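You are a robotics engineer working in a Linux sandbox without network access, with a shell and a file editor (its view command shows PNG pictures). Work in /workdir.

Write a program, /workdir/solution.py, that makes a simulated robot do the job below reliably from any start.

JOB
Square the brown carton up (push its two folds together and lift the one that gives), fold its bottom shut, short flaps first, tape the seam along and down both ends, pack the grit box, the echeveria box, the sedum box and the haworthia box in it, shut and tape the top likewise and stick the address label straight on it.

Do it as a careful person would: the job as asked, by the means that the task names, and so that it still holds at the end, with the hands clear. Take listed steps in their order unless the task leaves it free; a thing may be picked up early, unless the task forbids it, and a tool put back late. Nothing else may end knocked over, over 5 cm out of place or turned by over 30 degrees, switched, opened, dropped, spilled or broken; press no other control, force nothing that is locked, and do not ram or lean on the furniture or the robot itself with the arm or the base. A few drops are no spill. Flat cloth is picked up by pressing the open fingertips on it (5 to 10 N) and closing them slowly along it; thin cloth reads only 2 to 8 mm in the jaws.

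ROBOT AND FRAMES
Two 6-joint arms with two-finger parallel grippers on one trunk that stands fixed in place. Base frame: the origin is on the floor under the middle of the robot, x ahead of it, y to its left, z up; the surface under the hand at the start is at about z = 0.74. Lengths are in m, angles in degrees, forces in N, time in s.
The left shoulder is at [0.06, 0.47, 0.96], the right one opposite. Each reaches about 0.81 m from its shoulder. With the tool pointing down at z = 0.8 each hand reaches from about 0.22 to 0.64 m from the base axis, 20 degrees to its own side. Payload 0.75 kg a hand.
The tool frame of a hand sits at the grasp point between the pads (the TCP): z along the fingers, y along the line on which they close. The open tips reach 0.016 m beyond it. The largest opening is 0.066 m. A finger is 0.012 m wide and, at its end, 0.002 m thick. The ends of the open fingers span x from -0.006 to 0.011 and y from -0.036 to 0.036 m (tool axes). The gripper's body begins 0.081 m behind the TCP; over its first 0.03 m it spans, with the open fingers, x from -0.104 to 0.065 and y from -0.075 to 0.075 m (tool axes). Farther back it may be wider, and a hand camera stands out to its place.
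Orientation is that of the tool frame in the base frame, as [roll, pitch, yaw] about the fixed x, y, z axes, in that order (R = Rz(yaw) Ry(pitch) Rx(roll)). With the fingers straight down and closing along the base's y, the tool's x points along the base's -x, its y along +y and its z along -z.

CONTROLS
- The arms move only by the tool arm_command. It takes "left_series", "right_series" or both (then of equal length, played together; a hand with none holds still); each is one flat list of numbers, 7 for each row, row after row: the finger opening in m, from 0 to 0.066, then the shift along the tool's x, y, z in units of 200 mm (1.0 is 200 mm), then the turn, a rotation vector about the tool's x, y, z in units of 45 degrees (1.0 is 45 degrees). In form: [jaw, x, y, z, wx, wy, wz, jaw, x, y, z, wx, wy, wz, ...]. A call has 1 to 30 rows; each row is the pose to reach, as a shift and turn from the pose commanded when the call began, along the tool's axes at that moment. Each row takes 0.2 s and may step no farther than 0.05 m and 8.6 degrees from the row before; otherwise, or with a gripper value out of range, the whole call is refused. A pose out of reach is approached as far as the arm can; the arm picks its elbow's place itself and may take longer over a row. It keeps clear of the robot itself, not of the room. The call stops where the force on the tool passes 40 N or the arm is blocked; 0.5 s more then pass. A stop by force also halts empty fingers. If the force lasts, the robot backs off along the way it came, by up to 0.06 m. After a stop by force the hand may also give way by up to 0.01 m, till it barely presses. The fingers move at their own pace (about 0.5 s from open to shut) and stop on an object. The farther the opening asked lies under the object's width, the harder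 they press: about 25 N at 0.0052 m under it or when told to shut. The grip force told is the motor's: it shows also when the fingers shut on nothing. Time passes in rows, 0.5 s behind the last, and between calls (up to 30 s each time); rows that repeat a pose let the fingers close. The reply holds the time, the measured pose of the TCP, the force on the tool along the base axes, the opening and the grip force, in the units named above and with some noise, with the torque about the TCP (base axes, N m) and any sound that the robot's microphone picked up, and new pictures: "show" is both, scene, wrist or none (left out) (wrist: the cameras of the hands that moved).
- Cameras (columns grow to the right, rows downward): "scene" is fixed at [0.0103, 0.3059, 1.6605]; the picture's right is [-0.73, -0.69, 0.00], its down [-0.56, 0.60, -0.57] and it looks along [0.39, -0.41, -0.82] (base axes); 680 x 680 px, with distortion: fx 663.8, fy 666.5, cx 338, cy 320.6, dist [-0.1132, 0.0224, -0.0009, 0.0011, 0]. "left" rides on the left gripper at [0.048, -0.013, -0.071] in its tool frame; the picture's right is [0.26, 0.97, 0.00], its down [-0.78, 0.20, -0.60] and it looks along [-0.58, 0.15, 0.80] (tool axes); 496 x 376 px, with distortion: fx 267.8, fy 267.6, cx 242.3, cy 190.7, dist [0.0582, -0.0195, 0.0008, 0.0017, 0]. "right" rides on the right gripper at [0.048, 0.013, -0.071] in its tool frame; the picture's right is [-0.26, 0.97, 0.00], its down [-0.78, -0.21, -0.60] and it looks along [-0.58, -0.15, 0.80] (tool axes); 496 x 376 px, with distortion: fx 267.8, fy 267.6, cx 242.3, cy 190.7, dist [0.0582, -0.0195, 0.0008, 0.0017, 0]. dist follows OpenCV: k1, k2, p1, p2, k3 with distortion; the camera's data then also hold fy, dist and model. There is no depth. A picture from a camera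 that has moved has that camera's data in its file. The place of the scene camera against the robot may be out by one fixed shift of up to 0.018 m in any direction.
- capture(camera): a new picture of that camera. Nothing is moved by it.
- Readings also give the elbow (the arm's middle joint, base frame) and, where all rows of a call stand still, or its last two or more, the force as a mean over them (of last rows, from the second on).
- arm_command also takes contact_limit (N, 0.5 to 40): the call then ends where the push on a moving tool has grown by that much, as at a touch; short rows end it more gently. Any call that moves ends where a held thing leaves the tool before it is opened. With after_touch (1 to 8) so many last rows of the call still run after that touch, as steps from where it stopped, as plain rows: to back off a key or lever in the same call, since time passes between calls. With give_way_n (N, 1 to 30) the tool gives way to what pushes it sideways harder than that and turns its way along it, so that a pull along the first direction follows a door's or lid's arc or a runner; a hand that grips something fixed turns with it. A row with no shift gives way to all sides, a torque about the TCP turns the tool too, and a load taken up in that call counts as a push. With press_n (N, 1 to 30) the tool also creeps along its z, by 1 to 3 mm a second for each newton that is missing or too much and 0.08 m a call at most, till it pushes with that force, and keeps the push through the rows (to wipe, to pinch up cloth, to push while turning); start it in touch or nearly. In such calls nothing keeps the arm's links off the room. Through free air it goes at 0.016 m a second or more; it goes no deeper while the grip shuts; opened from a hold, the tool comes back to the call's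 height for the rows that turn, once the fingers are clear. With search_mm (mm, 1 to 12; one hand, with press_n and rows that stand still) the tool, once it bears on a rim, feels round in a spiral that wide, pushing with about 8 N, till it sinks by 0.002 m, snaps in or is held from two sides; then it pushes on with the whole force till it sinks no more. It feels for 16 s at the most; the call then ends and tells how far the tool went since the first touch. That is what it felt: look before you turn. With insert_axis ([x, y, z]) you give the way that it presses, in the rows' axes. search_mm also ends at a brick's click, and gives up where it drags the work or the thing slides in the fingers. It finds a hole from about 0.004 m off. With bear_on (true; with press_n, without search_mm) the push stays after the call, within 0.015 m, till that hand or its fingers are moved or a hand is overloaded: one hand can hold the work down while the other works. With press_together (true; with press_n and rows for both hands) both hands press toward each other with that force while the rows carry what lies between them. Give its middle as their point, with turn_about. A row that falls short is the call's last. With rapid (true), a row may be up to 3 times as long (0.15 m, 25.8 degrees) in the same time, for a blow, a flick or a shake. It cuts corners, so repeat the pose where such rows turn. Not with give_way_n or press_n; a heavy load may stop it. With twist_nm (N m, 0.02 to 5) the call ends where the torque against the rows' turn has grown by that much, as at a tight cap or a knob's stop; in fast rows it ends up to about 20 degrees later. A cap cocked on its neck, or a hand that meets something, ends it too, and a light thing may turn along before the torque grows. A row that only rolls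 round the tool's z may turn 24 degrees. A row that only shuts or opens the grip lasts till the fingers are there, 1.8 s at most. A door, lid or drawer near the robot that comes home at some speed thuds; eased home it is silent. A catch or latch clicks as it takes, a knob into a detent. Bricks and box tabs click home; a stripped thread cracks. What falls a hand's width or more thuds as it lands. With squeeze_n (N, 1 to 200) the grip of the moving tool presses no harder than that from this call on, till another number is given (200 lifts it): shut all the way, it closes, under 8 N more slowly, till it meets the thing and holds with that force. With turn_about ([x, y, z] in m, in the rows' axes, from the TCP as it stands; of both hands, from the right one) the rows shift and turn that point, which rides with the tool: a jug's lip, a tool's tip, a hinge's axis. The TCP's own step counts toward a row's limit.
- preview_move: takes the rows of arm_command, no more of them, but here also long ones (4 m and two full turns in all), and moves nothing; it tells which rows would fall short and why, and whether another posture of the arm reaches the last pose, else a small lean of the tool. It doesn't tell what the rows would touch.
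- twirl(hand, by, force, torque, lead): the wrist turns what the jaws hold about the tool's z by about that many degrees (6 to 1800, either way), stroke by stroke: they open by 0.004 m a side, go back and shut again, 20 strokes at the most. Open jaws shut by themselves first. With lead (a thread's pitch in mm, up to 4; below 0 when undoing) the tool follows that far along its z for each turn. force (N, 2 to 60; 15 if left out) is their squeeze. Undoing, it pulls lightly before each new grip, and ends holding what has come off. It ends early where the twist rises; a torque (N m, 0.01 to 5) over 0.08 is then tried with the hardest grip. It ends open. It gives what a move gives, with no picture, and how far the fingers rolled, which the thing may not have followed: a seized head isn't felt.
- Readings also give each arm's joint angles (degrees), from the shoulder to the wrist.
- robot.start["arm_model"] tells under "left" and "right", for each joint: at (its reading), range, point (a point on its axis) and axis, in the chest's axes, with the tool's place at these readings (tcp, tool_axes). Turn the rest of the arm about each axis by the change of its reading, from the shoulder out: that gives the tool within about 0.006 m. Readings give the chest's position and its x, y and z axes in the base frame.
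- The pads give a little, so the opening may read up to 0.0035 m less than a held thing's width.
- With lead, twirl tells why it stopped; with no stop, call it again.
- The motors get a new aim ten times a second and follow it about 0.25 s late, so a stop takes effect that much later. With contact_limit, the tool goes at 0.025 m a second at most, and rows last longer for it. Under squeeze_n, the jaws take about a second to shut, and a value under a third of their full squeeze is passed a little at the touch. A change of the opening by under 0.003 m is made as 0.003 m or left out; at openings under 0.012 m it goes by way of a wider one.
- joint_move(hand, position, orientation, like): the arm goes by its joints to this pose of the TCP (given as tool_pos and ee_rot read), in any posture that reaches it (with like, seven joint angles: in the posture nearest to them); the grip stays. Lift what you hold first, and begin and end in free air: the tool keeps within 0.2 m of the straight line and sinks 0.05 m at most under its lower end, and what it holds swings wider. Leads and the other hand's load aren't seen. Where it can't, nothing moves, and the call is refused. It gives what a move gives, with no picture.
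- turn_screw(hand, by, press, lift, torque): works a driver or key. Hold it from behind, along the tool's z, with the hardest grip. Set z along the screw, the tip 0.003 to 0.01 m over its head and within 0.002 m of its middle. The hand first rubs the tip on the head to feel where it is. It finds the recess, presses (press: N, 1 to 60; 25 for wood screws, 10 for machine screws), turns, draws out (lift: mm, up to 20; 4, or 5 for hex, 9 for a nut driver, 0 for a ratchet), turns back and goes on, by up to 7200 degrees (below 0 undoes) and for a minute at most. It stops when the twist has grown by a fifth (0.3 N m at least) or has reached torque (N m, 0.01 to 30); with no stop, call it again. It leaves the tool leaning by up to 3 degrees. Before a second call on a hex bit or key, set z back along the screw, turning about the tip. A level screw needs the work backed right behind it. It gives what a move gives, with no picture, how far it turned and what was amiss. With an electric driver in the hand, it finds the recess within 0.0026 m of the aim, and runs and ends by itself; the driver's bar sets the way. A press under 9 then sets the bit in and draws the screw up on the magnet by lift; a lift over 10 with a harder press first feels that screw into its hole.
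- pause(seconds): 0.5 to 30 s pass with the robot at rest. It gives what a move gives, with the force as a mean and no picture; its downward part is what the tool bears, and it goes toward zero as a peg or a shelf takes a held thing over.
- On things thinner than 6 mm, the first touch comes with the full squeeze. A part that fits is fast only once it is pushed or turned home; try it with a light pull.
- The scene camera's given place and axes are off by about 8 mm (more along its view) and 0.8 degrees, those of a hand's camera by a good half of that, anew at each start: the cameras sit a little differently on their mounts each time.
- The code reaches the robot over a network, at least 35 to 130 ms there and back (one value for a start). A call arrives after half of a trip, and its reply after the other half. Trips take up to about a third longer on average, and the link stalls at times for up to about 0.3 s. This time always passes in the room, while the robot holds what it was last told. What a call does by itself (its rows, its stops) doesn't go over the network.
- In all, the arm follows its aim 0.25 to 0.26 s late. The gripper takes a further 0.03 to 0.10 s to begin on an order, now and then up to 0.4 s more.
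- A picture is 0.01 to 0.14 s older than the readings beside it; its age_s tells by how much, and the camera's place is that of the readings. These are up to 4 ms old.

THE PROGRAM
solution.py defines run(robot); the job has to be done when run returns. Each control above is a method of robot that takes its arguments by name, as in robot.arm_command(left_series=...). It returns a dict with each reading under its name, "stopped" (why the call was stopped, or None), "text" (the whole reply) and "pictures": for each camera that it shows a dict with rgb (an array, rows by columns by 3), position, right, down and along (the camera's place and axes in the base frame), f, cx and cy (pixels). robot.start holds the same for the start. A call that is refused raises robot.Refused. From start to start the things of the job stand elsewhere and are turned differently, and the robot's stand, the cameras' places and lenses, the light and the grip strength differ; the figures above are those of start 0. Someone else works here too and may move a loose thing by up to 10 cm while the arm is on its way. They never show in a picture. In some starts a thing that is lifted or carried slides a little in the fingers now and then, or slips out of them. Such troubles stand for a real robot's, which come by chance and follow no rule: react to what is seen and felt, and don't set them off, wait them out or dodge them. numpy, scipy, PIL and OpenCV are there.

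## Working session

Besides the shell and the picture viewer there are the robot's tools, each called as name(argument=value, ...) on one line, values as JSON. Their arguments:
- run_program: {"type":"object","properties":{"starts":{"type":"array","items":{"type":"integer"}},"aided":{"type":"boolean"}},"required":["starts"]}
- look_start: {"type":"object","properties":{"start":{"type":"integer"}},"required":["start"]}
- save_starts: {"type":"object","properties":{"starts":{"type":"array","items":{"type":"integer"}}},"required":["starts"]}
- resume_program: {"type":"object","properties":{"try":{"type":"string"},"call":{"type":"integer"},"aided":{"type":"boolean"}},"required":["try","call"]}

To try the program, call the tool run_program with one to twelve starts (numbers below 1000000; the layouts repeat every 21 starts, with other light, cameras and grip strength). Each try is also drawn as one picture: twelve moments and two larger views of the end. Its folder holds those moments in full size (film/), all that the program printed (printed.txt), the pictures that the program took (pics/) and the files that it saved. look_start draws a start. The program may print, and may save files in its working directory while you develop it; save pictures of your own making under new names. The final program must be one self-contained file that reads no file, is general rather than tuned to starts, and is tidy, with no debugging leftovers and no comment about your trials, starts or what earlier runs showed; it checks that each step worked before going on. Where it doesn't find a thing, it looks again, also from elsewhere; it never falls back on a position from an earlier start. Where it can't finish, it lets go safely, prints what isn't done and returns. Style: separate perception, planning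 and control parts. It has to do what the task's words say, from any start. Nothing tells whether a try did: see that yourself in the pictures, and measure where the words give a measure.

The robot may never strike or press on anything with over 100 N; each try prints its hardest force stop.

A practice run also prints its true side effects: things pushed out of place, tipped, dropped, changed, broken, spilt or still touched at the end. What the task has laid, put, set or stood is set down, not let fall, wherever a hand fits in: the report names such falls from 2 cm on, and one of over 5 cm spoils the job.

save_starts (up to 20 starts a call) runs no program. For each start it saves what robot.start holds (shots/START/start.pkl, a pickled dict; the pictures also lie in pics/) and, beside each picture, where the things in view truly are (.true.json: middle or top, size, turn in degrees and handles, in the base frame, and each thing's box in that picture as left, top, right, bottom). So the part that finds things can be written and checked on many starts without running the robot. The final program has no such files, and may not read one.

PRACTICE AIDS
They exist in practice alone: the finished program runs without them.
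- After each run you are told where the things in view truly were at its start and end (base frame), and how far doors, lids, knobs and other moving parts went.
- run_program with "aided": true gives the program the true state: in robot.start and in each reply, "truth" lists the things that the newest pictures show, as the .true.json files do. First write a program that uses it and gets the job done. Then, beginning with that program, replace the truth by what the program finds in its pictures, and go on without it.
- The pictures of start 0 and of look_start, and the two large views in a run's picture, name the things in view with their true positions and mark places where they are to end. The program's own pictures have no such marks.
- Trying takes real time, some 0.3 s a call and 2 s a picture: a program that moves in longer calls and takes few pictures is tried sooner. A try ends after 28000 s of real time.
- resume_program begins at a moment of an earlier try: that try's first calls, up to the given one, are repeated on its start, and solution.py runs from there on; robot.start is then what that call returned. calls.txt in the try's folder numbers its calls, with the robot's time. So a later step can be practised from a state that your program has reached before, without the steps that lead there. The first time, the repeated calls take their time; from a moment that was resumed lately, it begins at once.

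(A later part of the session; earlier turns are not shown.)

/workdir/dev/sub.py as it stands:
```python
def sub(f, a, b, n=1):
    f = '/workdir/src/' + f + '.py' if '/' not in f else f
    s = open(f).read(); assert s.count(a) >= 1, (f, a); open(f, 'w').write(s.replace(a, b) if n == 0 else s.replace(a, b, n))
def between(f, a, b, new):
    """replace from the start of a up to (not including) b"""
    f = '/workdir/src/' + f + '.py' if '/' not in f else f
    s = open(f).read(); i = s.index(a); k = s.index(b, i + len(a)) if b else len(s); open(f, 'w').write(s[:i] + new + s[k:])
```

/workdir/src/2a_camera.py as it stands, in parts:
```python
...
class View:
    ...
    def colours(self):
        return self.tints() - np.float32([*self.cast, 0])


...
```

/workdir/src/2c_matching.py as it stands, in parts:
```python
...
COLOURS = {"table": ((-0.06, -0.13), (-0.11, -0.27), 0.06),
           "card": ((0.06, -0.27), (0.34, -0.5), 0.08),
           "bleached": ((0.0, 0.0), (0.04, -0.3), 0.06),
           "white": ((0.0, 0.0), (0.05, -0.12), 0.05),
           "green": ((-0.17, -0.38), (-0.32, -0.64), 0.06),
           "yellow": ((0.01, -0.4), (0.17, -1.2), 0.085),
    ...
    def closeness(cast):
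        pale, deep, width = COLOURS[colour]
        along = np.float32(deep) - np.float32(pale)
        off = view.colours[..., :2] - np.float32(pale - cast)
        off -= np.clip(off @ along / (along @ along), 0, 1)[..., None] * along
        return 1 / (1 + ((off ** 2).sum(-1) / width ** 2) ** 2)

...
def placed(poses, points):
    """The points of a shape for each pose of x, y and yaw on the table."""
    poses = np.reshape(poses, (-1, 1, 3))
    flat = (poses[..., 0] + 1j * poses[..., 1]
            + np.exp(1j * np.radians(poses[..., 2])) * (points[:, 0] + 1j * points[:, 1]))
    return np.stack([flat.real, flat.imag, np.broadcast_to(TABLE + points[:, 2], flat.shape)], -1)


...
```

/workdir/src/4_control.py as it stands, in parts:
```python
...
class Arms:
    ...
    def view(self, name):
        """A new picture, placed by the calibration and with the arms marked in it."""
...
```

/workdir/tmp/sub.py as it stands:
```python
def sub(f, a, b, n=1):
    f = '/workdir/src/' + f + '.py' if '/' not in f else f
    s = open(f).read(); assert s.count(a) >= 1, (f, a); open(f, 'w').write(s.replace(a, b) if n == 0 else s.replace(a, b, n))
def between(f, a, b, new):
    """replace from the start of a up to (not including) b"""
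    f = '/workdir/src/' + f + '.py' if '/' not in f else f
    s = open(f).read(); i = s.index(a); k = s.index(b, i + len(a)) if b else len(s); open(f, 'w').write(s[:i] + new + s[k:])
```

```bash
cd /workdir; ./py - <<'E'
from sub import *
between('2c_matching', 'def likeness(view, colour):', 'def placed(', '''def closeness(tints, colour):
    pale, deep, width = COLOURS[colour]
    along = np.float32(deep) - np.float32(pale)
    off = tints - np.float32(pale)
    off -= np.clip(off @ along / (along @ along), 0, 1)[..., None] * along
    return 1 / (1 + ((off ** 2).sum(-1) / width ** 2) ** 2)


def likeness(view, colour):
    """How well each pixel has the colour, from 0 to 1; NaN where it is hidden.
    Where the light is too much for the camera, a channel may read short and the cast is lost."""
    if colour not in view.maps:
        tints, full = view.colours[..., :2], view.rgb > 249
        image, burnt = closeness(tints, colour), full.any(-1)
        uncast = closeness(tints[burnt] + np.float32(view.cast), colour)
        if colour == "bleached":
            image *= 0
            image[burnt] = uncast * full[burnt][:, 0]
        elif colour == "white":
            image[burnt] = np.maximum(image[burnt], uncast)
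            brightness = view.colours[..., 2]
            table = np.median(np.r_[brightness[likeness(view, "table") > 0.5], 5])
            image *= np.clip((brightness - min(table, 5.25)) / 0.2, 0, 1)
        else:
            burnt &= ~full.all(-1)
            red, green, blue = np.float32(full[burnt]).T
            lost = np.c_[red, blue] - (green * (1 - 0.7 * red))[:, None]
            image[burnt] = np.max([trust * closeness(tints[burnt] + short * lost, colour) for short, trust
                                   in ((0, 1), (0.08, 1), (0.17, 0.9), (0.27, 0.8), (0.38, 0.65))], 0)
            if colour == "table":
                image *= ~full[..., 0]
        view.maps[colour] = image
    return view.maps[colour]


''')
E
time (./py tmp/stress.py 078_start18 own,wb,cb,wm > tmp/s1.txt 2>&1 & (./py tmp/stress.py 080_start54 own s;  ./py tmp/stress.py 078_start33 own;  ./py tmp/stress.py 078_start14 own; ./py tmp/stress.py 078_start13 wb) > tmp/s2.txt 2>&1; wait); cat tmp/s1.txt tmp/s2.txt
```

```text
18 own table 0 fla 2.16 gun 1.66 lab 1.79 haw 2.03 sed 1.87 ech 1.74 gri 1.69 | ech 1.23 fla 2.03 carton 1.53 gun 1.75 held 4.09 tape0 1.00 tape-1 1.00 tape1 1.00 tapeT 1.00 gri 1.42 in_gri 0.69 in_ech 0.75 sed 1.40 in_sed 0.69 haw 1.37 in_haw 0.76 lab 1.66 stuck 1.75
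18 wb table 125 fla 1.63 gun 1.57 lab 1.62 haw 1.84 sed 1.48 ech 1.65 gri 1.20 <held 393 [3 -1 -6]> <carton 450 [0 0] -0 sk-0 fl[-10 -8 -6 -63]> <carton 825 [1 -1] -0 sk0 fl[-1 -5 -77 0]> <carton 877 [0 0] -0 sk-0 fl[-5 1 -73 0]> <carton 952 [0 0] -0 sk-0 fl[-6 0 -93 0]> <carton 1007 [0 0] 0 sk-0 fl[-5 -11 -89 -9]> | ech 0.31@637 fla 1.80 carton 1.28 gun 1.76 held 4.69 tape0 1.00 tape-1 1.00 tape1 1.00 tapeT 1.00 gri 1.31 in_gri 0.60 in_ech 0.75 sed 1.24 in_sed 0.71 haw 1.20 in_haw 0.78 lab 1.45 stuck 1.65
18 cb table 295 fla 1.93 gun 1.48 lab 1.54 haw 1.81 sed 1.53 ech 1.67 gri 1.08 | ech 1.09 fla 2.01 carton 1.23 gun 0.99@381 held 4.18 tape0 1.00 tape-1 1.00 tape1 1.00 tapeT 1.00 gri 1.31 in_gri 0.64 in_ech 0.07@672 sed 1.17 in_sed 0.82 haw 1.15 in_haw 0.20@784 lab 1.41 stuck 1.55
18 wm table 4 fla 2.12 gun 1.69 lab 1.69 haw 1.94 sed 1.73 ech 1.76 gri 1.43 | ech 0.98@161 fla 2.04 carton 1.48 gun 1.76 held 4.50 tape0 1.00 tape-1 1.00 tape1 1.00 tapeT 1.00 gri 0.95@542 in_gri 0.60 in_ech 0.75 sed 1.33 in_sed 0.81 haw 1.04@738 in_haw 0.77 lab 1.54 stuck 1.75
54 own table 0 fla 2.13 gun 1.70 lab 1.42 haw 1.63 sed 1.73 ech 1.57 gri 1.48 | 
33 own table 4 fla 2.06 gun 1.22 lab 1.70 haw 1.70 sed 1.41 ech 1.39 gri 1.23 <carton 514 [-10 7] -2 sk0 fl[-1 -6 -3 6]> <carton 677 [0 -1] 0 sk-0 fl[-12 0 -6 -21]> <carton 692 [0 0] 0 sk-0 fl[-11 0 -6 -21]> <carton 1102 [0 0] -0 sk0 fl[1 38 1 -2]> <carton 1109 [0 0] -0 sk0 fl[1 38 1 -2]> <held 1142 [4 0 -5]> <carton 1203 [0 0] -0 sk0 fl[1 37 1 0]> <carton 1222 [0 0] -0 sk0 fl[1 37 1 -1]> <carton 1229 [0 0] -0 sk0 fl[1 37 1 -2]> <carton 1243 [0 1] 0 sk0 fl[1 37 1 -2]> <carton 1257 [0 0] -0 sk-0 fl[1 36 1 -2]> <carton 1281 [0 -1] -0 sk-0 fl[1 36 1 -2]> <carton 1368 [0 -1] 0 sk-0 fl[1 37 1 -2]> <carton 1387 [-1 -1] 0 sk1 fl[1 37 1 -2]> <carton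 1394 [0 -1] 0 sk0 fl[1 37 1 -2]> <carton 1410 [0 -1] 1 sk0 fl[1 37 -26 -2]> | ech 1.06 haw 1.41 fla 1.66 gri 1.49 carton 0.98@1023 gun 1.63 held 1.73 tape0 0.83 tape-1 0.75 tape1 1.00 tapeT 1.00 in_gri 0.64 in_ech 0.85 sed 1.34 in_sed 0.86 in_haw 0.77
14 own table 0 fla 2.18 gun 1.65 lab 1.73 haw 1.89 sed 1.45 ech 1.74 gri 1.46 | ech 1.35 fla 1.96 haw 1.16 carton 1.13 gun 1.80 held 4.93 tape0 0.92 tape-1 1.00 tape1 1.00 tapeT 1.00 gri 1.43 in_gri 0.45@625 in_ech 0.86 sed 1.36 in_sed 0.82 in_haw 0.85 lab 1.57 stuck 1.43
13 wb table 4 fla 1.94 gun 1.52 lab 1.57 haw 1.60 sed 1.87 ech 1.60 gri 1.76 <sed 294 15/0 s1.34> <carton 936 [0 0] 0 sk0 fl[-1 -4 -67 -1]> <carton 1066 [0 -1] -0 sk1 fl[-10 -5 -83 0]> <carton 1119 [0 0] -0 sk0 fl[-8 -6 -80 -12]> | gri 1.38 sed 1.26 fla 1.82 carton 1.14 gun 1.84 held 4.52 tape0 1.00 tape-1 1.00 tape1 1.00 tapeT 1.00 in_gri 0.81 ech 1.02@736 in_ech 0.84 in_sed 0.73 haw 1.19 in_haw 0.84 lab 1.28 stuck 1.55
real	3m27.508s
user	6m22.121s
sys	0m4.894s
```

```bash
cd /workdir && ls && ls runs | tail -20 && wc -l src/* && cat tmp/e.py
```

```text
dev
go
lg
old
pics
py
runs
shots
solution.py
src
start0
tmp
077_start22
077_start3
077_start31
078_start13
078_start14
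078_start15
078_start18
078_start25
078_start31
078_start32
078_start33
079_start42
079_start43
079_start46
079_start49
079_start50
079_start51
079_start52
079_start54
080_start54
    26 src/0_head.py
   194 src/1_geometry.py
   224 src/2a_camera.py
    95 src/2b_things.py
   165 src/2c_matching.py
   266 src/2d_finding.py
   205 src/3a_body.py
   444 src/3b_plans.py
   106 src/3c_boxes.py
   297 src/4_control.py
   761 src/5_job.py
  2783 total
def trial(robot):
    DEV.tries = 1
    flow(dev_new(robot), 0, 1)
```

```bash
cd /workdir && ls runs/079_start46 runs/079_start46/film && cat src/2c_matching.py
```

```text
runs/079_start46:
calls.txt
film
film.png
pics
printed.txt
solution.py

runs/079_start46/film:
00_0s.png
01_63s.png
02_107s.png
03_248s.png
04_357s.png
05_487s.png
06_614s.png
07_790s.png
08_923s.png
09_1010s.png
10_1149s.png
11_1254s.png
# ----------------------------------------------------------------------------
# Perception: matching shapes to pictures
# ----------------------------------------------------------------------------

# A colour is a stretch in the plane of View.colours, from its pale to its deep end, and a width.
COLOURS = {"table": ((-0.06, -0.13), (-0.11, -0.27), 0.06),
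           "card": ((0.06, -0.27), (0.34, -0.5), 0.08),
           "bleached": ((0.0, 0.0), (0.04, -0.3), 0.06),
           "white": ((0.0, 0.0), (0.05, -0.12), 0.05),
           "green": ((-0.17, -0.38), (-0.32, -0.64), 0.06),
           "yellow": ((0.01, -0.4), (0.17, -1.2), 0.085),
           "pink": ((0.13, 0.02), (0.5, -0.03), 0.08),
           "red": ((0.65, -0.08), (1.3, -0.25), 0.22),
           "orange": ((0.33, -0.62), (0.6, -1.05), 0.14)}


def closeness(tints, colour):
    pale, deep, width = COLOURS[colour]
    along = np.float32(deep) - np.float32(pale)
    off = tints - np.float32(pale)
    off -= np.clip(off @ along / (along @ along), 0, 1)[..., None] * along
    return 1 / (1 + ((off ** 2).sum(-1) / width ** 2) ** 2)


def likeness(view, colour):
    """How well each pixel has the colour, from 0 to 1; NaN where it is hidden.
    Where the light is too much for the camera, a channel may read short and the cast is lost."""
    if colour not in view.maps:
        tints, full = view.colours[..., :2], view.rgb > 249
        image, burnt = closeness(tints, colour), full.any(-1)
        uncast = closeness(tints[burnt] + np.float32(view.cast), colour)
        if colour == "bleached":
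            image *= 0
            image[burnt] = uncast * full[burnt][:, 0]
        elif colour == "white":
            image[burnt] = np.maximum(image[burnt], uncast)
            brightness = view.colours[..., 2]
            table = np.median(np.r_[brightness[likeness(view, "table") > 0.5], 5])
            image *= np.clip((brightness - min(table, 5.25)) / 0.2, 0, 1)
        else:
            burnt &= ~full.all(-1)
            red, green, blue = np.float32(full[burnt]).T
            lost = np.c_[red, blue] - (green * (1 - 0.7 * red))[:, None]
            image[burnt] = np.max([trust * closeness(tints[burnt] + short * lost, colour) for short, trust
                                   in ((0, 1), (0.08, 1), (0.17, 0.9), (0.27, 0.8), (0.38, 0.65))], 0)
            if colour == "table":
                image *= ~full[..., 0]
        view.maps[colour] = image
    return view.maps[colour]


def placed(poses, points):
    """The points of a shape for each pose of x, y and yaw on the table."""
    poses = np.reshape(poses, (-1, 1, 3))
    flat = (poses[..., 0] + 1j * poses[..., 1]
            + np.exp(1j * np.radians(poses[..., 2])) * (points[:, 0] + 1j * points[:, 1]))
    return np.stack([flat.real, flat.imag, np.broadcast_to(TABLE + points[:, 2], flat.shape)], -1)


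def seen_mean(samples, unseen=0.0):
    """The mean over the views that show each point, drawn to 0 where few do."""
    total = count = 0
    for values in samples:
        total, count = total + np.nan_to_num(values), count + np.isfinite(values)
    return np.where(count, total / (count + 0.3), unseen)


def colour_share(views, colour, poses, points):
    """For each pose, the share of the points that show in the colour."""
    def share(spots):
        return seen_mean(view.sample(likeness(view, colour), spots) for view in views).mean(-1)

    poses = np.reshape(poses, (-1, 3))
    return np.concatenate([share(placed(poses[k:k + 10000], points)) for k in range(0, len(poses), 10000)])


def edge_contrast(views, size, poses, reach, wary=0.7):
    """For each pose, how clearly the edges on all four sides of a block show, from 0 to 1.
    Edges that have the table on their inner side count for less, by the share `wary`."""
    half = vec(size[0], size[1], 0) / 2
    rim, out = np.array([(rz(turn) @ vec(1, t, 0) * half, rz(turn)[:, 0] * reach)
                         for turn in (0, 90, 180, 270)
                         for t in np.linspace(-0.8, 0.8, 6)]).transpose(1, 0, 2)
    top = [placed(poses, rim + size[2] * UP + side * out) for side in (-1, 1)]
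    foot = [placed(poses, rim + shift) for shift in (reach * UP, out)]

    def contrast(view, inner, outer):
        step = view.sample(view.colours, inner) - view.sample(view.colours, outer)
        step = np.sqrt(step ** 2 @ np.float32([1, 1, 0.6]))
        return step / (step + 0.2) * (1 - wary * view.sample(likeness(view, "table"), inner))

    def contrasts():
        for view in views:
            yield contrast(view, *top)
            if size[2] < 0.05:
                faced = (unit(view.p - foot[1]) * (top[1] - top[0])).sum(-1) > 0.4 * reach
                yield np.where(faced, contrast(view, *foot), math.nan)

    sides = seen_mean(contrasts(), 0.27).reshape(len(top[0]), 4, -1).mean(-1)
    return np.sqrt(sides + 0.02).mean(-1) ** 2


def silhouette(view, solids):
    """The pixels that convex solids cover, each given by its corners."""
    mask = np.zeros(view.free.shape, np.uint8)
    for corners in solids:
        depth = ((corners - view.p) @ view.R[2] - 0.015)[:, None]
        ahead = depth[:, 0] > 0
        if ahead.any():
            if not ahead.all():
                a, b, da, db = corners[ahead, None], corners[~ahead], depth[ahead, None], depth[~ahead]
                corners = np.vstack([a[:, 0], *(a + (b - a) * da / (da - db))])
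            cv2.fillConvexPoly(mask, cv2.convexHull(np.int32(16 * view.project(corners))), 1, shift=4)
    return mask


def total(image, mask):
    return cv2.mean(image, mask)[0] * cv2.countNonZero(mask)


def climb(score, start, steps, halvings=4):
    """The values near `start` with the highest score, by a pattern search."""
    best = np.array(start, float)
    height = score(best)
    for moves in (np.diag(steps) / 2 ** k for k in range(halvings + 1)):
        for _ in range(12):
            before = best
            for move in moves:
                for trial in (best + move, best - move):
                    if (value := score(trial)) > height:
                        best, height = trial, value
                        break
            if best is before:
                break
            while (value := score(2 * best - before)) > height:
                before, best, height = best, 2 * best - before, value
    return best


def best_of(score, starts, steps):
    return climb(score, max(starts, key=score), steps)


def poses_round(centre, reach, step, yaws):
    offsets = np.arange(-round(reach / step), round(reach / step) + 1) * step
    return grid_points(centre[0] + offsets, centre[1] + offsets, yaws)


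def leading(poses, scores, count):
    order = np.argsort(-scores)[:count]
    return poses[order], scores[order]


def peaks(poses, scores, count):
    """The best poses, with their scores, round each of a few places that lie apart."""
    while count and len(poses):
        near = np.linalg.norm(poses[:, :2] - poses[np.argmax(scores), :2], axis=1) < 0.05
        yield leading(poses[near], scores[near], 1000)
        poses, scores, count = poses[~near], scores[~near], count - 1


def facing(views, point, count=8):
    """The views that show the point from nearest."""
    shown = [view for view in views if np.isfinite(view.sample(view.colours, point[None])).all()]
    return sorted(shown, key=lambda view: norm(view.p - point) / view.K[0, 0])[:count] or views
```

```bash
cd /workdir && cat src/5_job.py
```

```text
# ----------------------------------------------------------------------------
# The job
# ----------------------------------------------------------------------------

def check(condition, trouble):
    if not condition:
        raise Failure(trouble)


class Worker:
    """Moving about, looking, and keeping track of the things."""

    def __init__(self, robot):
        self.arms = Arms(robot, Calibration())
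        self.scene = Scene()

    @property
    def things(self):
        return self.scene.things

    @property
    def carton(self):
        return self.scene.carton

    @property
    def rim(self):
        return self.scene.carton.rim

    def set_flaps(self, angles):
        self.scene.carton = self.carton.with_flaps(angles)

    def blocks(self, *without):
        unknown = [] if self.scene.table else [Block(vec(0.5, 0, 0.78), np.eye(3), vec(0.6, 1.6, 0.08))]
        return BACKDROP + unknown + self.scene.blocks(*without)

    def room(self, hand):
        return Room(self.blocks(), self.arms.spheres(OTHER[hand]))

    def idle(self, hands=HANDS):
        """Those of the hands that neither hold nor press on anything."""
        return [hand for hand in hands
                if not self.arms.load[hand].weight and not self.arms.goal(hand).push.any()]

    def reach(self, hand, way, *without, shoo=False):
        """Bring the hand to the start of the way, in the posture that follows it best.
        With `shoo`, the other hand makes room for it."""
        q, comfort = best_posture(hand, way)
        check(comfort > -9, f"the {hand} arm cannot follow its way from {np.round(way[0].p, 2)}")
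        if way[0].jaw != self.arms.goal(hand).jaw:
            self.arms.grip(hand, way[0].jaw, rows=1)
        other = self.arms.spheres(OTHER[hand])
        if shoo and Room([], other).gap(*self.arms.spheres(hand, q), table=False) < 0.02:
            self.park(OTHER[hand])
        self.arms.travel(hand, q, self.blocks(*without))

    def park(self, *hands):
        for hand in self.idle(hands or HANDS):
            if np.abs(self.arms.state[hand].q - PARKED[hand]).max() > 5:
                self.arms.travel(hand, PARKED[hand], self.blocks())

    def view_from(self, hand, goal):
        """The hand's view from a pose, in a list that is empty where there is no such pose."""
        if goal is None:
            return []
        self.reach(hand, [goal], shoo=True)
        return [self.arms.view(hand)]

    def look_at(self, target, aside=0):
        """Views of a place from the idle hands and from the scene camera."""
        views = []
        for hand in self.idle():
            room = Room(self.blocks()) if self.idle([OTHER[hand]]) else self.room(hand)
            views += self.view_from(hand, best_viewpoint(hand, target, aside, room))
        return views + [self.arms.view("scene")]

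    def overview(self, turn=0):
        """Views of the whole table."""
        views = []
        for hand, x, y, azimuth, dip, distance in OVERVIEWS:
            self.park(OTHER[hand])
            goal = viewpoint(vec(x, y, TABLE), azimuth + turn, dip, distance)
            if self.idle([hand]) and merit(hand, [goal], self.room(hand)) > 0:
                views += self.view_from(hand, goal)
        self.park()
        return views + [self.arms.view("scene")]

    def survey(self):
        """Calibrate the arms and the cameras, and find everything."""
        arms, scene, views, wide = self.arms, self.scene, [], []
        self.park()
        for hand in HANDS:
            for q in SURVEY[hand]:
                arms.travel(hand, vec(*q), self.blocks())
                views.append(arms.view(hand))
                wide.append(arms.view("scene"))
            self.park(hand)
        views += [max(wide, key=lambda view: view.free.mean())] + self.overview()
        check(arms.calibration.solve(views), "the pictures share too few features to calibrate by")
        arms.calibration.balance(views)
        for hand in HANDS:
            arms.rest_here(hand)
        scene.table = find_table(views)
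        for name in ("flat", "gun", "label", *reversed(BOX_SIZES)):
            if not scene.find(name, views):
                self.search(name)

    def search(self, name):
        """Look for a thing round its last place, and then all over the table."""
        if name in self.things:
            views = self.look_at(self.things[name].centre)
            if self.scene.find(name, self.scene.uncluttered(views), 0.13):
                return
        for turn in (0, 25, -25):
            if self.scene.find(name, self.scene.uncluttered(self.overview(turn))):
                return
        raise Failure(f"the {name} cannot be found")

    def see_carton(self, *others):
        """Find the carton as it is thought to be, or in one of the other states."""
        for aside in (0, 30, -30):
            views = self.look_at(vec(*self.carton.pose[:2], TABLE + 0.1), aside)
            cover = self.scene.cover(views)
            carton, sureness = max((find_carton(cover, carton) for carton in (self.carton, *others)),
                                   key=lambda found: cover.score(found[0].plates()))
            if sureness > 1:
                self.scene.carton = carton
                for name in self.scene.update(views):
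                    with suppress(Failure):
                        self.search(name)
                return views
        raise Failure("the carton cannot be found")

    def arrive(self, ways):
        """Bring the hands to the starts of their ways, with an idle one out of the way."""
        for hand in HANDS:
            if hand not in ways:
                self.park(hand)
        for k, (hand, way) in enumerate(ways.items()):
            self.reach(hand, way, shoo=k == 0)

    def shows_at(self, name, views):
        """The thing as the views show it at its known place; None if they do not."""
        seen, sureness = self.scene.refit(name, self.scene.uncluttered(views))
        stayed = is_near(pose_of(seen), pose_of(self.things[name]), 0.012, 5 if name == "flat" else 10)
        return seen if sureness > 1 and stayed else None

    def approach(self, name, **ways):
        """Bring the hands to their ways' starts and look at the thing from there.
        False if the thing is no longer where the ways were planned for."""
        self.arrive(ways)
        planned, cameras = self.things[name], (*HANDS, "scene") if name == "flat" else ways
        if seen := self.shows_at(name, map(self.arms.view, cameras)):
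            self.things[name] = planned if name == "flat" else seen
            return True
        self.search(name)
        if not is_near(pose_of(self.things[name]), pose_of(planned), 0.008, 3 if name == "flat" else 6):
            return False
        self.arrive(ways)
        return True

    def holds(self, hand, width):
        return width - 0.006 < self.arms.opening(hand) < min(width + 0.012, OPEN - 0.004)

    def let_go(self, hand, *way, jaw=OPEN):
        self.arms.grip(hand, jaw)
        self.arms.load[hand] = Load()
        self.arms.end_trail(hand)
        self.arms.move(**{hand: [replace(goal, jaw=jaw) for goal in way]}, speed=0.1)
        self.arms.end_trail(hand)


class BoxSteps(Worker):
    """Putting boxes aside and packing them."""
    held_box = None         # the hand, the name and the grasp

    def boxes(self):
        return [name for name in BOX_SIZES if name in self.things]

    def surround(self, hand, name, grasp):
        """Bring the open fingers down round the box; False if it is no longer there."""
        arms = self.arms
        for last in (False, True):
            if not self.approach(name, **{hand: grasp.way(self.things[name])}):
                break
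            way = grasp.way(self.things[name])
            arms.move(**{hand: way}, speed=0.08)
            if arms.lag(hand)[2] > -0.012 and (last or self.shows_at(name, [arms.view(hand)])):
                return True
            arms.move(**{hand: way[0]}, speed=0.08)
        return False

    def take_box(self, hand, name, grasp):
        """Lift the box; False if it was not where it had been, or did not stay in the fingers.
        Fingers that come at it far askew only draw it round, for a better grasp."""
        if not self.surround(hand, name, grasp):
            return False
        arms, box = self.arms, self.things[name]
        above, down = (replace(goal, jaw=0.0) for goal in grasp.way(box))
        opening = arms.grip(hand, 0.0, BOX_SQUEEZE, 6)
        if grasp.askew > 15:
            nearer = down.shifted((above.p - down.p) * vec(0.25, 0.25, 0))
            arms.move(**{hand: [nearer.shifted(0.006 * UP), nearer]}, speed=0.02)
        elif opening > box.size[1] - 0.008:
            held = grasp.held(box.size)
            arms.load[hand] = Load(1.2, held.centre, outline=held.lattice())
            self.held_box = hand, name, grasp
            arms.end_trail(hand)
            arms.move(**{hand: above}, speed=0.08)
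            arms.end_trail(hand)
            if self.holds(hand, box.size[1]):
                return True
        elif abs(opening - box.size[2]) < 0.004:
            self.things[name] = on_its_side(box)
        self.held_box = None
        self.let_go(hand, above)
        self.search(name)
        return False

    def put_box(self, way, jaw=OPEN, anyhow=False):
        """Set the held box down at the way's end, or `anyhow` where it meets something on the way.
        False if it was lost before."""
        hand, name, _ = self.held_box
        arms, way, width = self.arms, [replace(goal, jaw=0.0) for goal in way], self.things[name].size[1]
        self.reach(hand, way, name)
        if self.holds(hand, width):
            arms.move(**{hand: way[:-1]}, speed=0.1)
            if anyhow:
                arms.lower(hand, way[-1], 10)
            else:
                arms.move(**{hand: way[-1].shifted(-0.002 * UP)}, speed=0.05)
                check(arms.lag(hand)[2] > -0.015, f"the {name} box does not go down to its place")
        else:
            way = way[:1] * 2
        held, self.held_box = self.holds(hand, width), None
        self.let_go(hand, *way[-2::-1], jaw=jaw)
        return held

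    def put_box_back(self):
        if self.held_box:
            _, name, grasp = self.held_box
            self.put_box(grasp.way(self.things[name]), anyhow=True)

    def transfer(self, name, spots, obstacles):
        """Take a box to the best of the rated spots; False if no hand can."""
        plan = best_transfer(self.things[name], spots, Room(obstacles))
        if plan is not None and self.take_box(plan[0], name, plan[1]):
            if self.put_box(plan[1].settled().way(plan[2])):
                self.things[name] = plan[2]
            else:
                self.search(name)
        return plan is not None

    def put_one_aside(self, area):
        """Take one box out of the area, or from where the carton will bar it; False if none is there."""
        later = Carton("upright", pose_of(WORK_PLACE), 0, SPREAD_FLAPS).plates()
        for name in self.boxes():
            box, others = self.things[name], self.blocks(name, "flat", "carton")
            if (clash(area, [box], 0.005)
                    or not any(rated_grasps(hand, box, MOVING_GRASPS, Room(others + later))
                               for hand in HANDS)):
                for barred in (self.blocks(name, "flat") + area + later, self.blocks(name) + [box]):
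                    if self.transfer(name, spare_spots(box, self.scene.table, Room(barred)),
                                     self.blocks(name)):
                        return True
        return False

    def make_way(self, box):
        """Look at the boxes anew, and put aside the one nearest to this place; False if no hand can."""
        for other in self.boxes():
            self.search(other)
        barred = Room(self.blocks() + [replace(box, size=box.size + 0.1)])
        nearest = sorted(self.boxes(), key=lambda other: norm(self.things[other].centre - box.centre))
        return any(self.transfer(other, spare_spots(self.things[other], self.scene.table, barred),
                                 self.blocks(other)) for other in nearest)

    def clear(self, area):
        for _ in range(6):
            if not clash(area, [self.things[name] for name in self.boxes()], 0.005):
                return
            self.put_one_aside(area)
        raise Failure("a box stays in the way")

    def hand_over(self, name):
        """Bring a box to where the right hand can pack it, or a step nearer to that."""
        box, others, table = self.things[name], self.blocks(name), self.scene.table
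        spots = handover_spots(box.size, table, Room(others))
        if not spots:
            self.see_carton()
            check(self.make_way(standing_at(HANDOVER_PLACE, box.size)), "there is no room beside the carton")
        elif not self.transfer(name, spots, others):
            check(self.transfer(name, spare_spots(box, table, Room(others + [box])), others)
                  or self.make_way(box), f"no hand can take the {name} box")

    def pack(self, name):
        for _ in range(6):
            box, others = self.things[name], self.blocks(name)
            grasps = rated_grasps("right", box, PACKING_GRASPS, Room(others))
            if not grasps:
                self.hand_over(name)
            elif self.take_box("right", name, grasps[0][1]):
                way = packing_way(self.rim, list(BOX_SIZES).index(name), grasps[0][1].held(box.size))
                if self.is_packed(name, self.put_box(way, box.size[1] + 0.008)):
                    del self.things[name]
                    return
        raise Failure(f"the {name} box could not be packed")

    def is_packed(self, name, set_down):
        """Whether the box shows in the carton, or was set down there and shows nowhere else."""
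        above = viewpoint(self.rim.at(0, 0, -0.05), self.rim.yaw + 90, 82, 0.28, 24)
        if (box_share(self.arms.view("right"), name, self.rim) > 0.42
                or box_share(*self.view_from("right", above), name, self.rim) > 0.42):
            return True
        try:
            self.search(name)
        except Failure:
            check(set_down, f"the {name} box is lost")
            return True
        return False


class CartonSteps(BoxSteps):
    """Squaring, folding and turning the carton."""
    base = None             # where its lower wall lay when it opened

    def begin(self, **ways):
        """Bring the hands to the starts of their ways, and see that the carton has stayed."""
        self.arrive(ways)
        planned = self.carton.pose
        cover = self.scene.cover([self.arms.view(name) for name in (*ways, "scene")])
        seen, sureness = find_carton(cover, self.carton, rigid=True)
        if sureness < 1 or not is_near(seen.pose, planned, 0.012, 5):
            self.see_carton()
            check(is_near(self.carton.pose, planned, 0.008, 4), "the carton has moved")
            self.arrive(ways)
< truncated lines 335-434 >
...carton back to the work place, if it has left that."""
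        place = pose_of(WORK_PLACE)
        if is_near(self.carton.pose, place, 0.022, 8):
            return
        self.clear(WORK_AREA)
        ways = {hand: shifting_way(hand, self.carton.pose, place, Room(self.blocks("carton")))
                for hand in HANDS}
        self.begin(**ways)
        self.arms.move(**ways, speed=0.04, spin=15)
        self.scene.carton = replace(self.carton, pose=place)
        self.see_carton()
        check(is_near(self.carton.pose, place, 0.025, 10), "the carton is not at the work place")

    def fold_short_flaps(self):
        if max(self.carton.flaps[FAR], self.carton.flaps[NEAR]) > 30:
            return
        self.centre_carton()
        arms, ways = self.arms, {hand: short_flap_way(self.rim, hand) for hand in HANDS}
        self.begin(**ways)
        arms.move(**{hand: ways[hand][1] for hand in HANDS})
        arms.move(**{hand: ways[hand][2:-3] for hand in HANDS}, speed=0.06)
        arms.pause(10)
        arms.move(**{hand: ways[hand][-3:] for hand in HANDS}, speed=0.06)
        self.set_flaps({RIGHT: 75, LEFT: 75})
        self.see_carton()
        check(min(self.carton.flaps[RIGHT], self.carton.flaps[LEFT]) > 50, "a short flap still stands up")

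    def fold_far_flap(self):
        """Ends with the left hand holding that flap over the short ones."""
        arms, rim, start = self.arms, self.rim, self.carton.flaps[FAR]
        enter = [flap_pinch(rim, start, 0.05, back) for back in (0.07, 0)]
        fold = [flap_pinch(rim, angle, 0.0) for angle in np.linspace(start, 39, 5)]
        further = [flap_pinch(rim, angle, 0.0) for angle in (52, 65)]
        wedge = wedge_way(rim)[:3 if max(start, self.carton.flaps[NEAR]) < 30 else 1]
        self.begin(left=enter + fold + further, right=wedge)
        arms.move(left=enter, speed=0.06)
        arms.move(right=wedge, speed=0.06)
        check(arms.grip("left", 0.0) > 0.001, "the fingers have missed the far flap")
        arms.move(left=fold, speed=0.04, spin=20)
        arms.move(right=wedge[::-1], speed=0.08)
        arms.move(left=further, speed=0.04, spin=20)
        self.set_flaps({FAR: 65})

    def fold_near_flap(self):
        """Ends with the right hand holding that flap down, and the left one free."""
        arms, rim, pinch = self.arms, self.rim, self.arms.goal("left")
        braced = not self.idle(["left"])
        near = near_flap_way(rim, min(self.carton.flaps[NEAR], 55), braced)
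        self.reach("right", near, shoo=True)
        arms.move(right=near[1])
        if braced:
            arms.move(right=near[2:-1], left=[against(pinch, goal) for goal in near[2:-1]], speed=0.05)
            arms.move(left=flap_pinch(rim, 42, 0.0), spin=20)
            self.let_go("left", flap_pinch(rim, 42, 0.02, 0.07), jaw=0.02)
        else:
            arms.move(right=near[2:-1], speed=0.05)
        self.set_flaps({FAR: 40, NEAR: 90})
        return near[-1]

    def fold_long_flaps(self):
        """Ends with the left hand holding both flaps down."""
        arms = self.arms
        self.centre_carton()
        if min(self.carton.flaps[FAR], self.carton.flaps[NEAR]) < 30:
            self.fold_far_flap()
        away, press = self.fold_near_flap(), seam_press_way(self.rim)
        self.reach("left", press + steady_way(self.rim), shoo=True)
        arms.move(left=press, speed=0.08)
        arms.move(right=away)
        self.set_flaps(dict.fromkeys(range(4), 90))
        views = self.look_at(self.rim.at(0, 0, -0.03))
        flaps = find_carton(self.scene.cover(views), self.carton, rigid=self.carton.taped)[0].flaps
        check(abs(arms.lag("left")[2]) < 0.012 and min(flaps[FAR], flaps[NEAR]) > 70,
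              "the flaps do not lie flat")
        seen, sureness = find_carton(self.scene.cover(views + [arms.view("left")]), self.carton, rigid=True)
        self.scene.carton = replace(seen if sureness > 1 else self.carton, least=(45,) * 4)

    def turn_over(self):
        if self.carton.stance != "bottom up":
            return
        self.centre_carton()
        self.clear(WORK_AREA)
        ways, before = turning_ways(self.rim, WORK_PLACE), self.carton
        self.begin(**{hand: [goal for way in ways.values() for goal in way[hand]] for hand in HANDS})
        for name, way in ways.items():
            self.arms.move(**way, speed=0.025 if name in ("clamp", "down") else 0.07, spin=30)
        self.scene.carton = Carton("upright", pose_of(WORK_PLACE))
        views = self.see_carton()
        if tape_share(views, self.rim, -1, np.linspace(0.065, 0.085, 4)) == 0:
            self.scene.carton = replace(before, pose=self.carton.pose)
            raise Failure("the carton has not turned over")

    def spread_flaps(self):
        self.centre_carton()
        arms, ways = self.arms, {hand: spreading_way(self.rim, hand) for hand in HANDS}
        self.begin(**ways)
        arms.move(**{hand: ways[hand][1] for hand in HANDS}, speed=0.08)
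        arms.lead(6, **{hand: ways[hand][2:-2] for hand in HANDS})
        arms.pause(5)
        arms.move(**{hand: ways[hand][-2:] for hand in HANDS}, speed=0.06)
        self.scene.carton = replace(self.carton, flaps=SPREAD_FLAPS)
        self.see_carton()
        check(self.carton.flaps[FAR] < -8 and self.carton.flaps[NEAR] < -25, "a long flap still stands up")


class SealingSteps(CartonSteps):
    """Taping and labelling."""
    held_gun = None         # in the tool's axes
    gun_home = None

    def take_gun(self):
        arms = self.arms
        for _ in range(4):
            if self.approach("gun", right=gun_lift(gun_grip(self.things["gun"]))[::-1]):
                up = gun_lift(gun_grip(self.things["gun"]))
                arms.move(right=up[::-1], speed=0.08)
                arms.grip("right", 0.0, rows=5)
                if self.holds("right", 0.022):
                    break
                self.let_go("right", *up[1:], jaw=0.045)
                self.search("gun")
        else:
            raise Failure("the fingers do not get hold of the tape gun")
        self.gun_home = self.gun_home or self.things["gun"]
        self.hold_gun(gripped_gun())
        arms.end_trail("right")
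        arms.move(right=[replace(goal, jaw=0.0) for goal in up], speed=0.04)

    def hold_gun(self, held):
        self.held_gun = held
        outline = np.vstack([block.lattice(0.07) for block in gun_blocks(held)])
        self.arms.load["right"] = Load(GUN_WEIGHT, held.at(*GUN_CENTRE), held.at(*ROLLER), outline)

    def check_gun(self):
        if not self.holds("right", 0.022):
            self.held_gun, self.arms.load["right"] = None, Load()
            raise Failure("the tape gun has left the hand")

    def see_held_gun(self):
        """Hold the gun up beside the carton and see how it sits in the fingers."""
        self.check_gun()
        self.arms.glide("right", gun_goal(self.held_gun, self.rim, *TAPING["bring"][0]), self.blocks("gun"))
        self.check_gun()
        views = [self.arms.view(name) for name in ("left", "scene")]
        held, sureness = find_held_gun(views, self.arms.pose("right"), gripped_gun())
        if sureness > 1:
            self.hold_gun(held)

    def roll(self, lane, stretch, speed=0.04):
        self.arms.move(right=gun_way(self.held_gun, lane, *TAPING[stretch]), speed=speed, spin=20)
        self.check_gun()

    def roll_and_feel(self, lane, stretch):
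        """Roll, and return the lane as it lies by the face that the roller has come to press on."""
        self.roll(lane, stretch)
        goal, moved = self.arms.goal("right"), 0.0
        along = unit(goal.push)
        for _ in range(3):
            step = np.clip(moved - self.arms.lag("right") @ along, -0.015, 0.02) - moved
            if abs(step) < 0.002:
                break
            moved += step
            self.arms.move(right=replace(goal, p=goal.p + moved * along), speed=0.03)
        self.check_roller()
        return replace(lane, centre=lane.centre + moved * along)

    def put_gun_back(self):
        if self.held_gun is None:
            return
        self.check_gun()
        arms, up = self.arms, gun_lift(replace(gun_grip(self.gun_home), jaw=0.0))
        for goal in (gun_goal(self.held_gun, self.rim, *TAPING["bring"][0]), up[-1]):
            arms.glide("right", goal, self.blocks("gun"))
        arms.move(right=up[:0:-1], speed=0.06)
        arms.lower("right", up[0].shifted(0.002 * UP))
        self.check_gun()
        self.let_go("right", *up[1:], jaw=0.045)
        self.things["gun"], self.gun_home, self.held_gun = self.gun_home, None, None

    def check_roller(self):
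        check(norm(self.arms.lag("right")) < 0.013, "the gun's roller has left its way")

    def roll_tape(self):
        """Begins with the left hand holding the flaps down."""
        arms, rim = self.arms, self.rim
        pressed, steady = arms.goal("left"), steady_way(rim)
        self.roll(rim, "bring", 0.12)
        lane = self.roll_and_feel(rim, "start")
        lane = self.roll_and_feel(lane, "climb")
        self.roll(lane, "first half")
        self.check_roller()
        arms.move(left=[pressed.shifted(0.02 * UP), pressed.shifted(rim.way(-0.02, 0.06, 0.03), jaw=0.0)]
                  + steady, speed=0.08)
        arms.leave_by("left", 0.04 * UP)
        lane = self.roll_and_feel(lane, "second half")
        for deeper in (0, 0.005):
            arms.heard = ""
            self.roll(replace(lane, centre=lane.at(deeper, 0, 0)), "descend", 0.025)
            if "rip" in arms.heard:
                break
        arms.heard = ""
        self.roll(lane, "cut")
        if "snap" not in arms.heard:
            self.roll(lane, "cut deeper")
        self.scene.carton = replace(self.carton, taped=True)
        self.roll(lane, "leave", 0.1)
        arms.move(left=steady[::-1], speed=0.08)
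        arms.trail.clear()

    def bare_stretch(self):
        """Look where tape is missing; None if nowhere."""
        views = self.see_carton()
        views += self.view_from("right", end_viewpoint(self.rim, self.room("right")))
        for end, where in ((0, "along the seam"), (-1, "down the left end"), (1, "down the right end")):
            share = tape_share(views, self.rim, end)
            if share is not None and share <= 0.7:
                return where
        return None

    def seal(self):
        if self.carton.taped and not self.bare_stretch():
            return
        self.fold_long_flaps()
        self.take_gun()
        self.see_held_gun()
        try:
            self.roll_tape()
        except Failure:
            self.arms.leave_by("right", 0.08 * UP)
            raise
        self.put_gun_back()
        where = self.bare_stretch()
        check(not where, f"the tape does not run {where}")

    def take_label(self):
        """Peel the label off; returns the ways to go on by."""
        arms, room = self.arms, Room(self.blocks("label", "feeder", "carton"))
        self.park("right")
        self.search("label")
        self.park("right")
        ways = max((label_ways(self.things["label"], self.rim, roll, twist)
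                    for twist in (0, -10, -20, -30, -40) for roll in (-90, 90)),
                   key=lambda ways: min(merit("left", sum(ways.values(), []), room), 0.5))
        self.reach("left", sum(ways.values(), []))
        arms.move(left=ways["enter"], speed=0.06)
        arms.grip("left", 0.0, rows=5)
        arms.move(left=ways["peel"], speed=0.04)
        return ways

    def stick_label(self):
        self.centre_carton()
        arms, ways, rim = self.arms, self.take_label(), self.rim
        arms.move(left=ways["bring"], speed=0.08)
        arms.move(left=ways["lay"], speed=0.03)
        self.reach("right", [label_press(rim, 0.03, 0.03, rise=0.06), label_press(rim, -0.04, 0.03)])
        arms.move(right=[label_press(rim, 0.03, 0.03, rise=0.01), label_press(rim, 0.03, 0.03)], speed=0.05)
        arms.move(left=ways["leave"], speed=0.03)
        arms.end_trail("left")
        arms.move(right=[label_press(rim, x, 0.03, rise=rise) for x, rise in
                         ((0.03, 0.012), (0, 0.012), (0, 0), (0, 0.012), (-0.038, 0.012), (-0.038, 0),
                          (-0.038, 0.06))], speed=0.05)
        views, rim = self.see_carton(), self.rim
        label, sureness = find_label(views, poses_round(rim.at(0, LABEL_SIDE, 0), 0.04, 0.005,
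                                                        rim.yaw - 90 + np.arange(-30, 31, 5)),
                                     rim.centre[2] + CARD - TABLE)
        check(sureness > 1, "the label is not on the carton")
        if abs(wrap(label.yaw - rim.yaw, 180)) < 80:
            print("The label sits askew.")


class Job(SealingSteps):
    """The steps in their order, each tried again where it fails."""

    def steps(self):
        return [("find the things", self.survey),
                ("square the carton up", self.square),
                ("stand it bottom up", self.stand),
                ("fold the short bottom flaps", self.fold_short_flaps),
                ("shut and tape the bottom", self.seal),
                ("turn the carton over", self.turn_over),
                ("spread the top flaps", self.spread_flaps),
                *((f"pack the {name} box", partial(self.pack, name)) for name in BOX_SIZES),
                ("see where the carton stands", self.see_carton),
                ("fold the short top flaps", self.fold_short_flaps),
                ("shut and tape the top", self.seal),
                ("stick the label on", self.stick_label),
                ("take the hands away", self.park)]

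    def withdraw(self):
        """Back out of whatever the hands are at, and put back what they hold."""
        for action in (self.arms.retrace, self.put_box_back, self.put_gun_back, self.park):
            try:
                action()
            except Exception as failure:
                print(f"While backing out, {failure}.")

    def review(self):
        """See how things stand after a failure, with empty hands."""
        self.put_box_back()
        self.put_gun_back()
        if self.carton:
            stood = Carton("bottom up", pose_of(WORK_PLACE), self.carton.skew)
            self.see_carton(*[stood] * (self.carton.stance == "lying"))
        elif "flat" in self.things:
            self.search("flat")
        if self.gun_home:
            self.search("gun")

    def attempt(self, what, step, tries=4):
        for k in range(tries):
            self.arms.trail.clear()
            try:
                if k:
                    self.review()
                step()
                return True
            except Exception as failure:
                print(f"Could not {what}: {failure}.")
                self.withdraw()
        return False


def run(robot):
    job = Job(robot)
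    steps = job.steps()
    while steps and job.attempt(*steps[0]):
        del steps[0]
    print("Not done: " + "; ".join(what for what, _ in steps) + "." if steps else "The job is done.")
```

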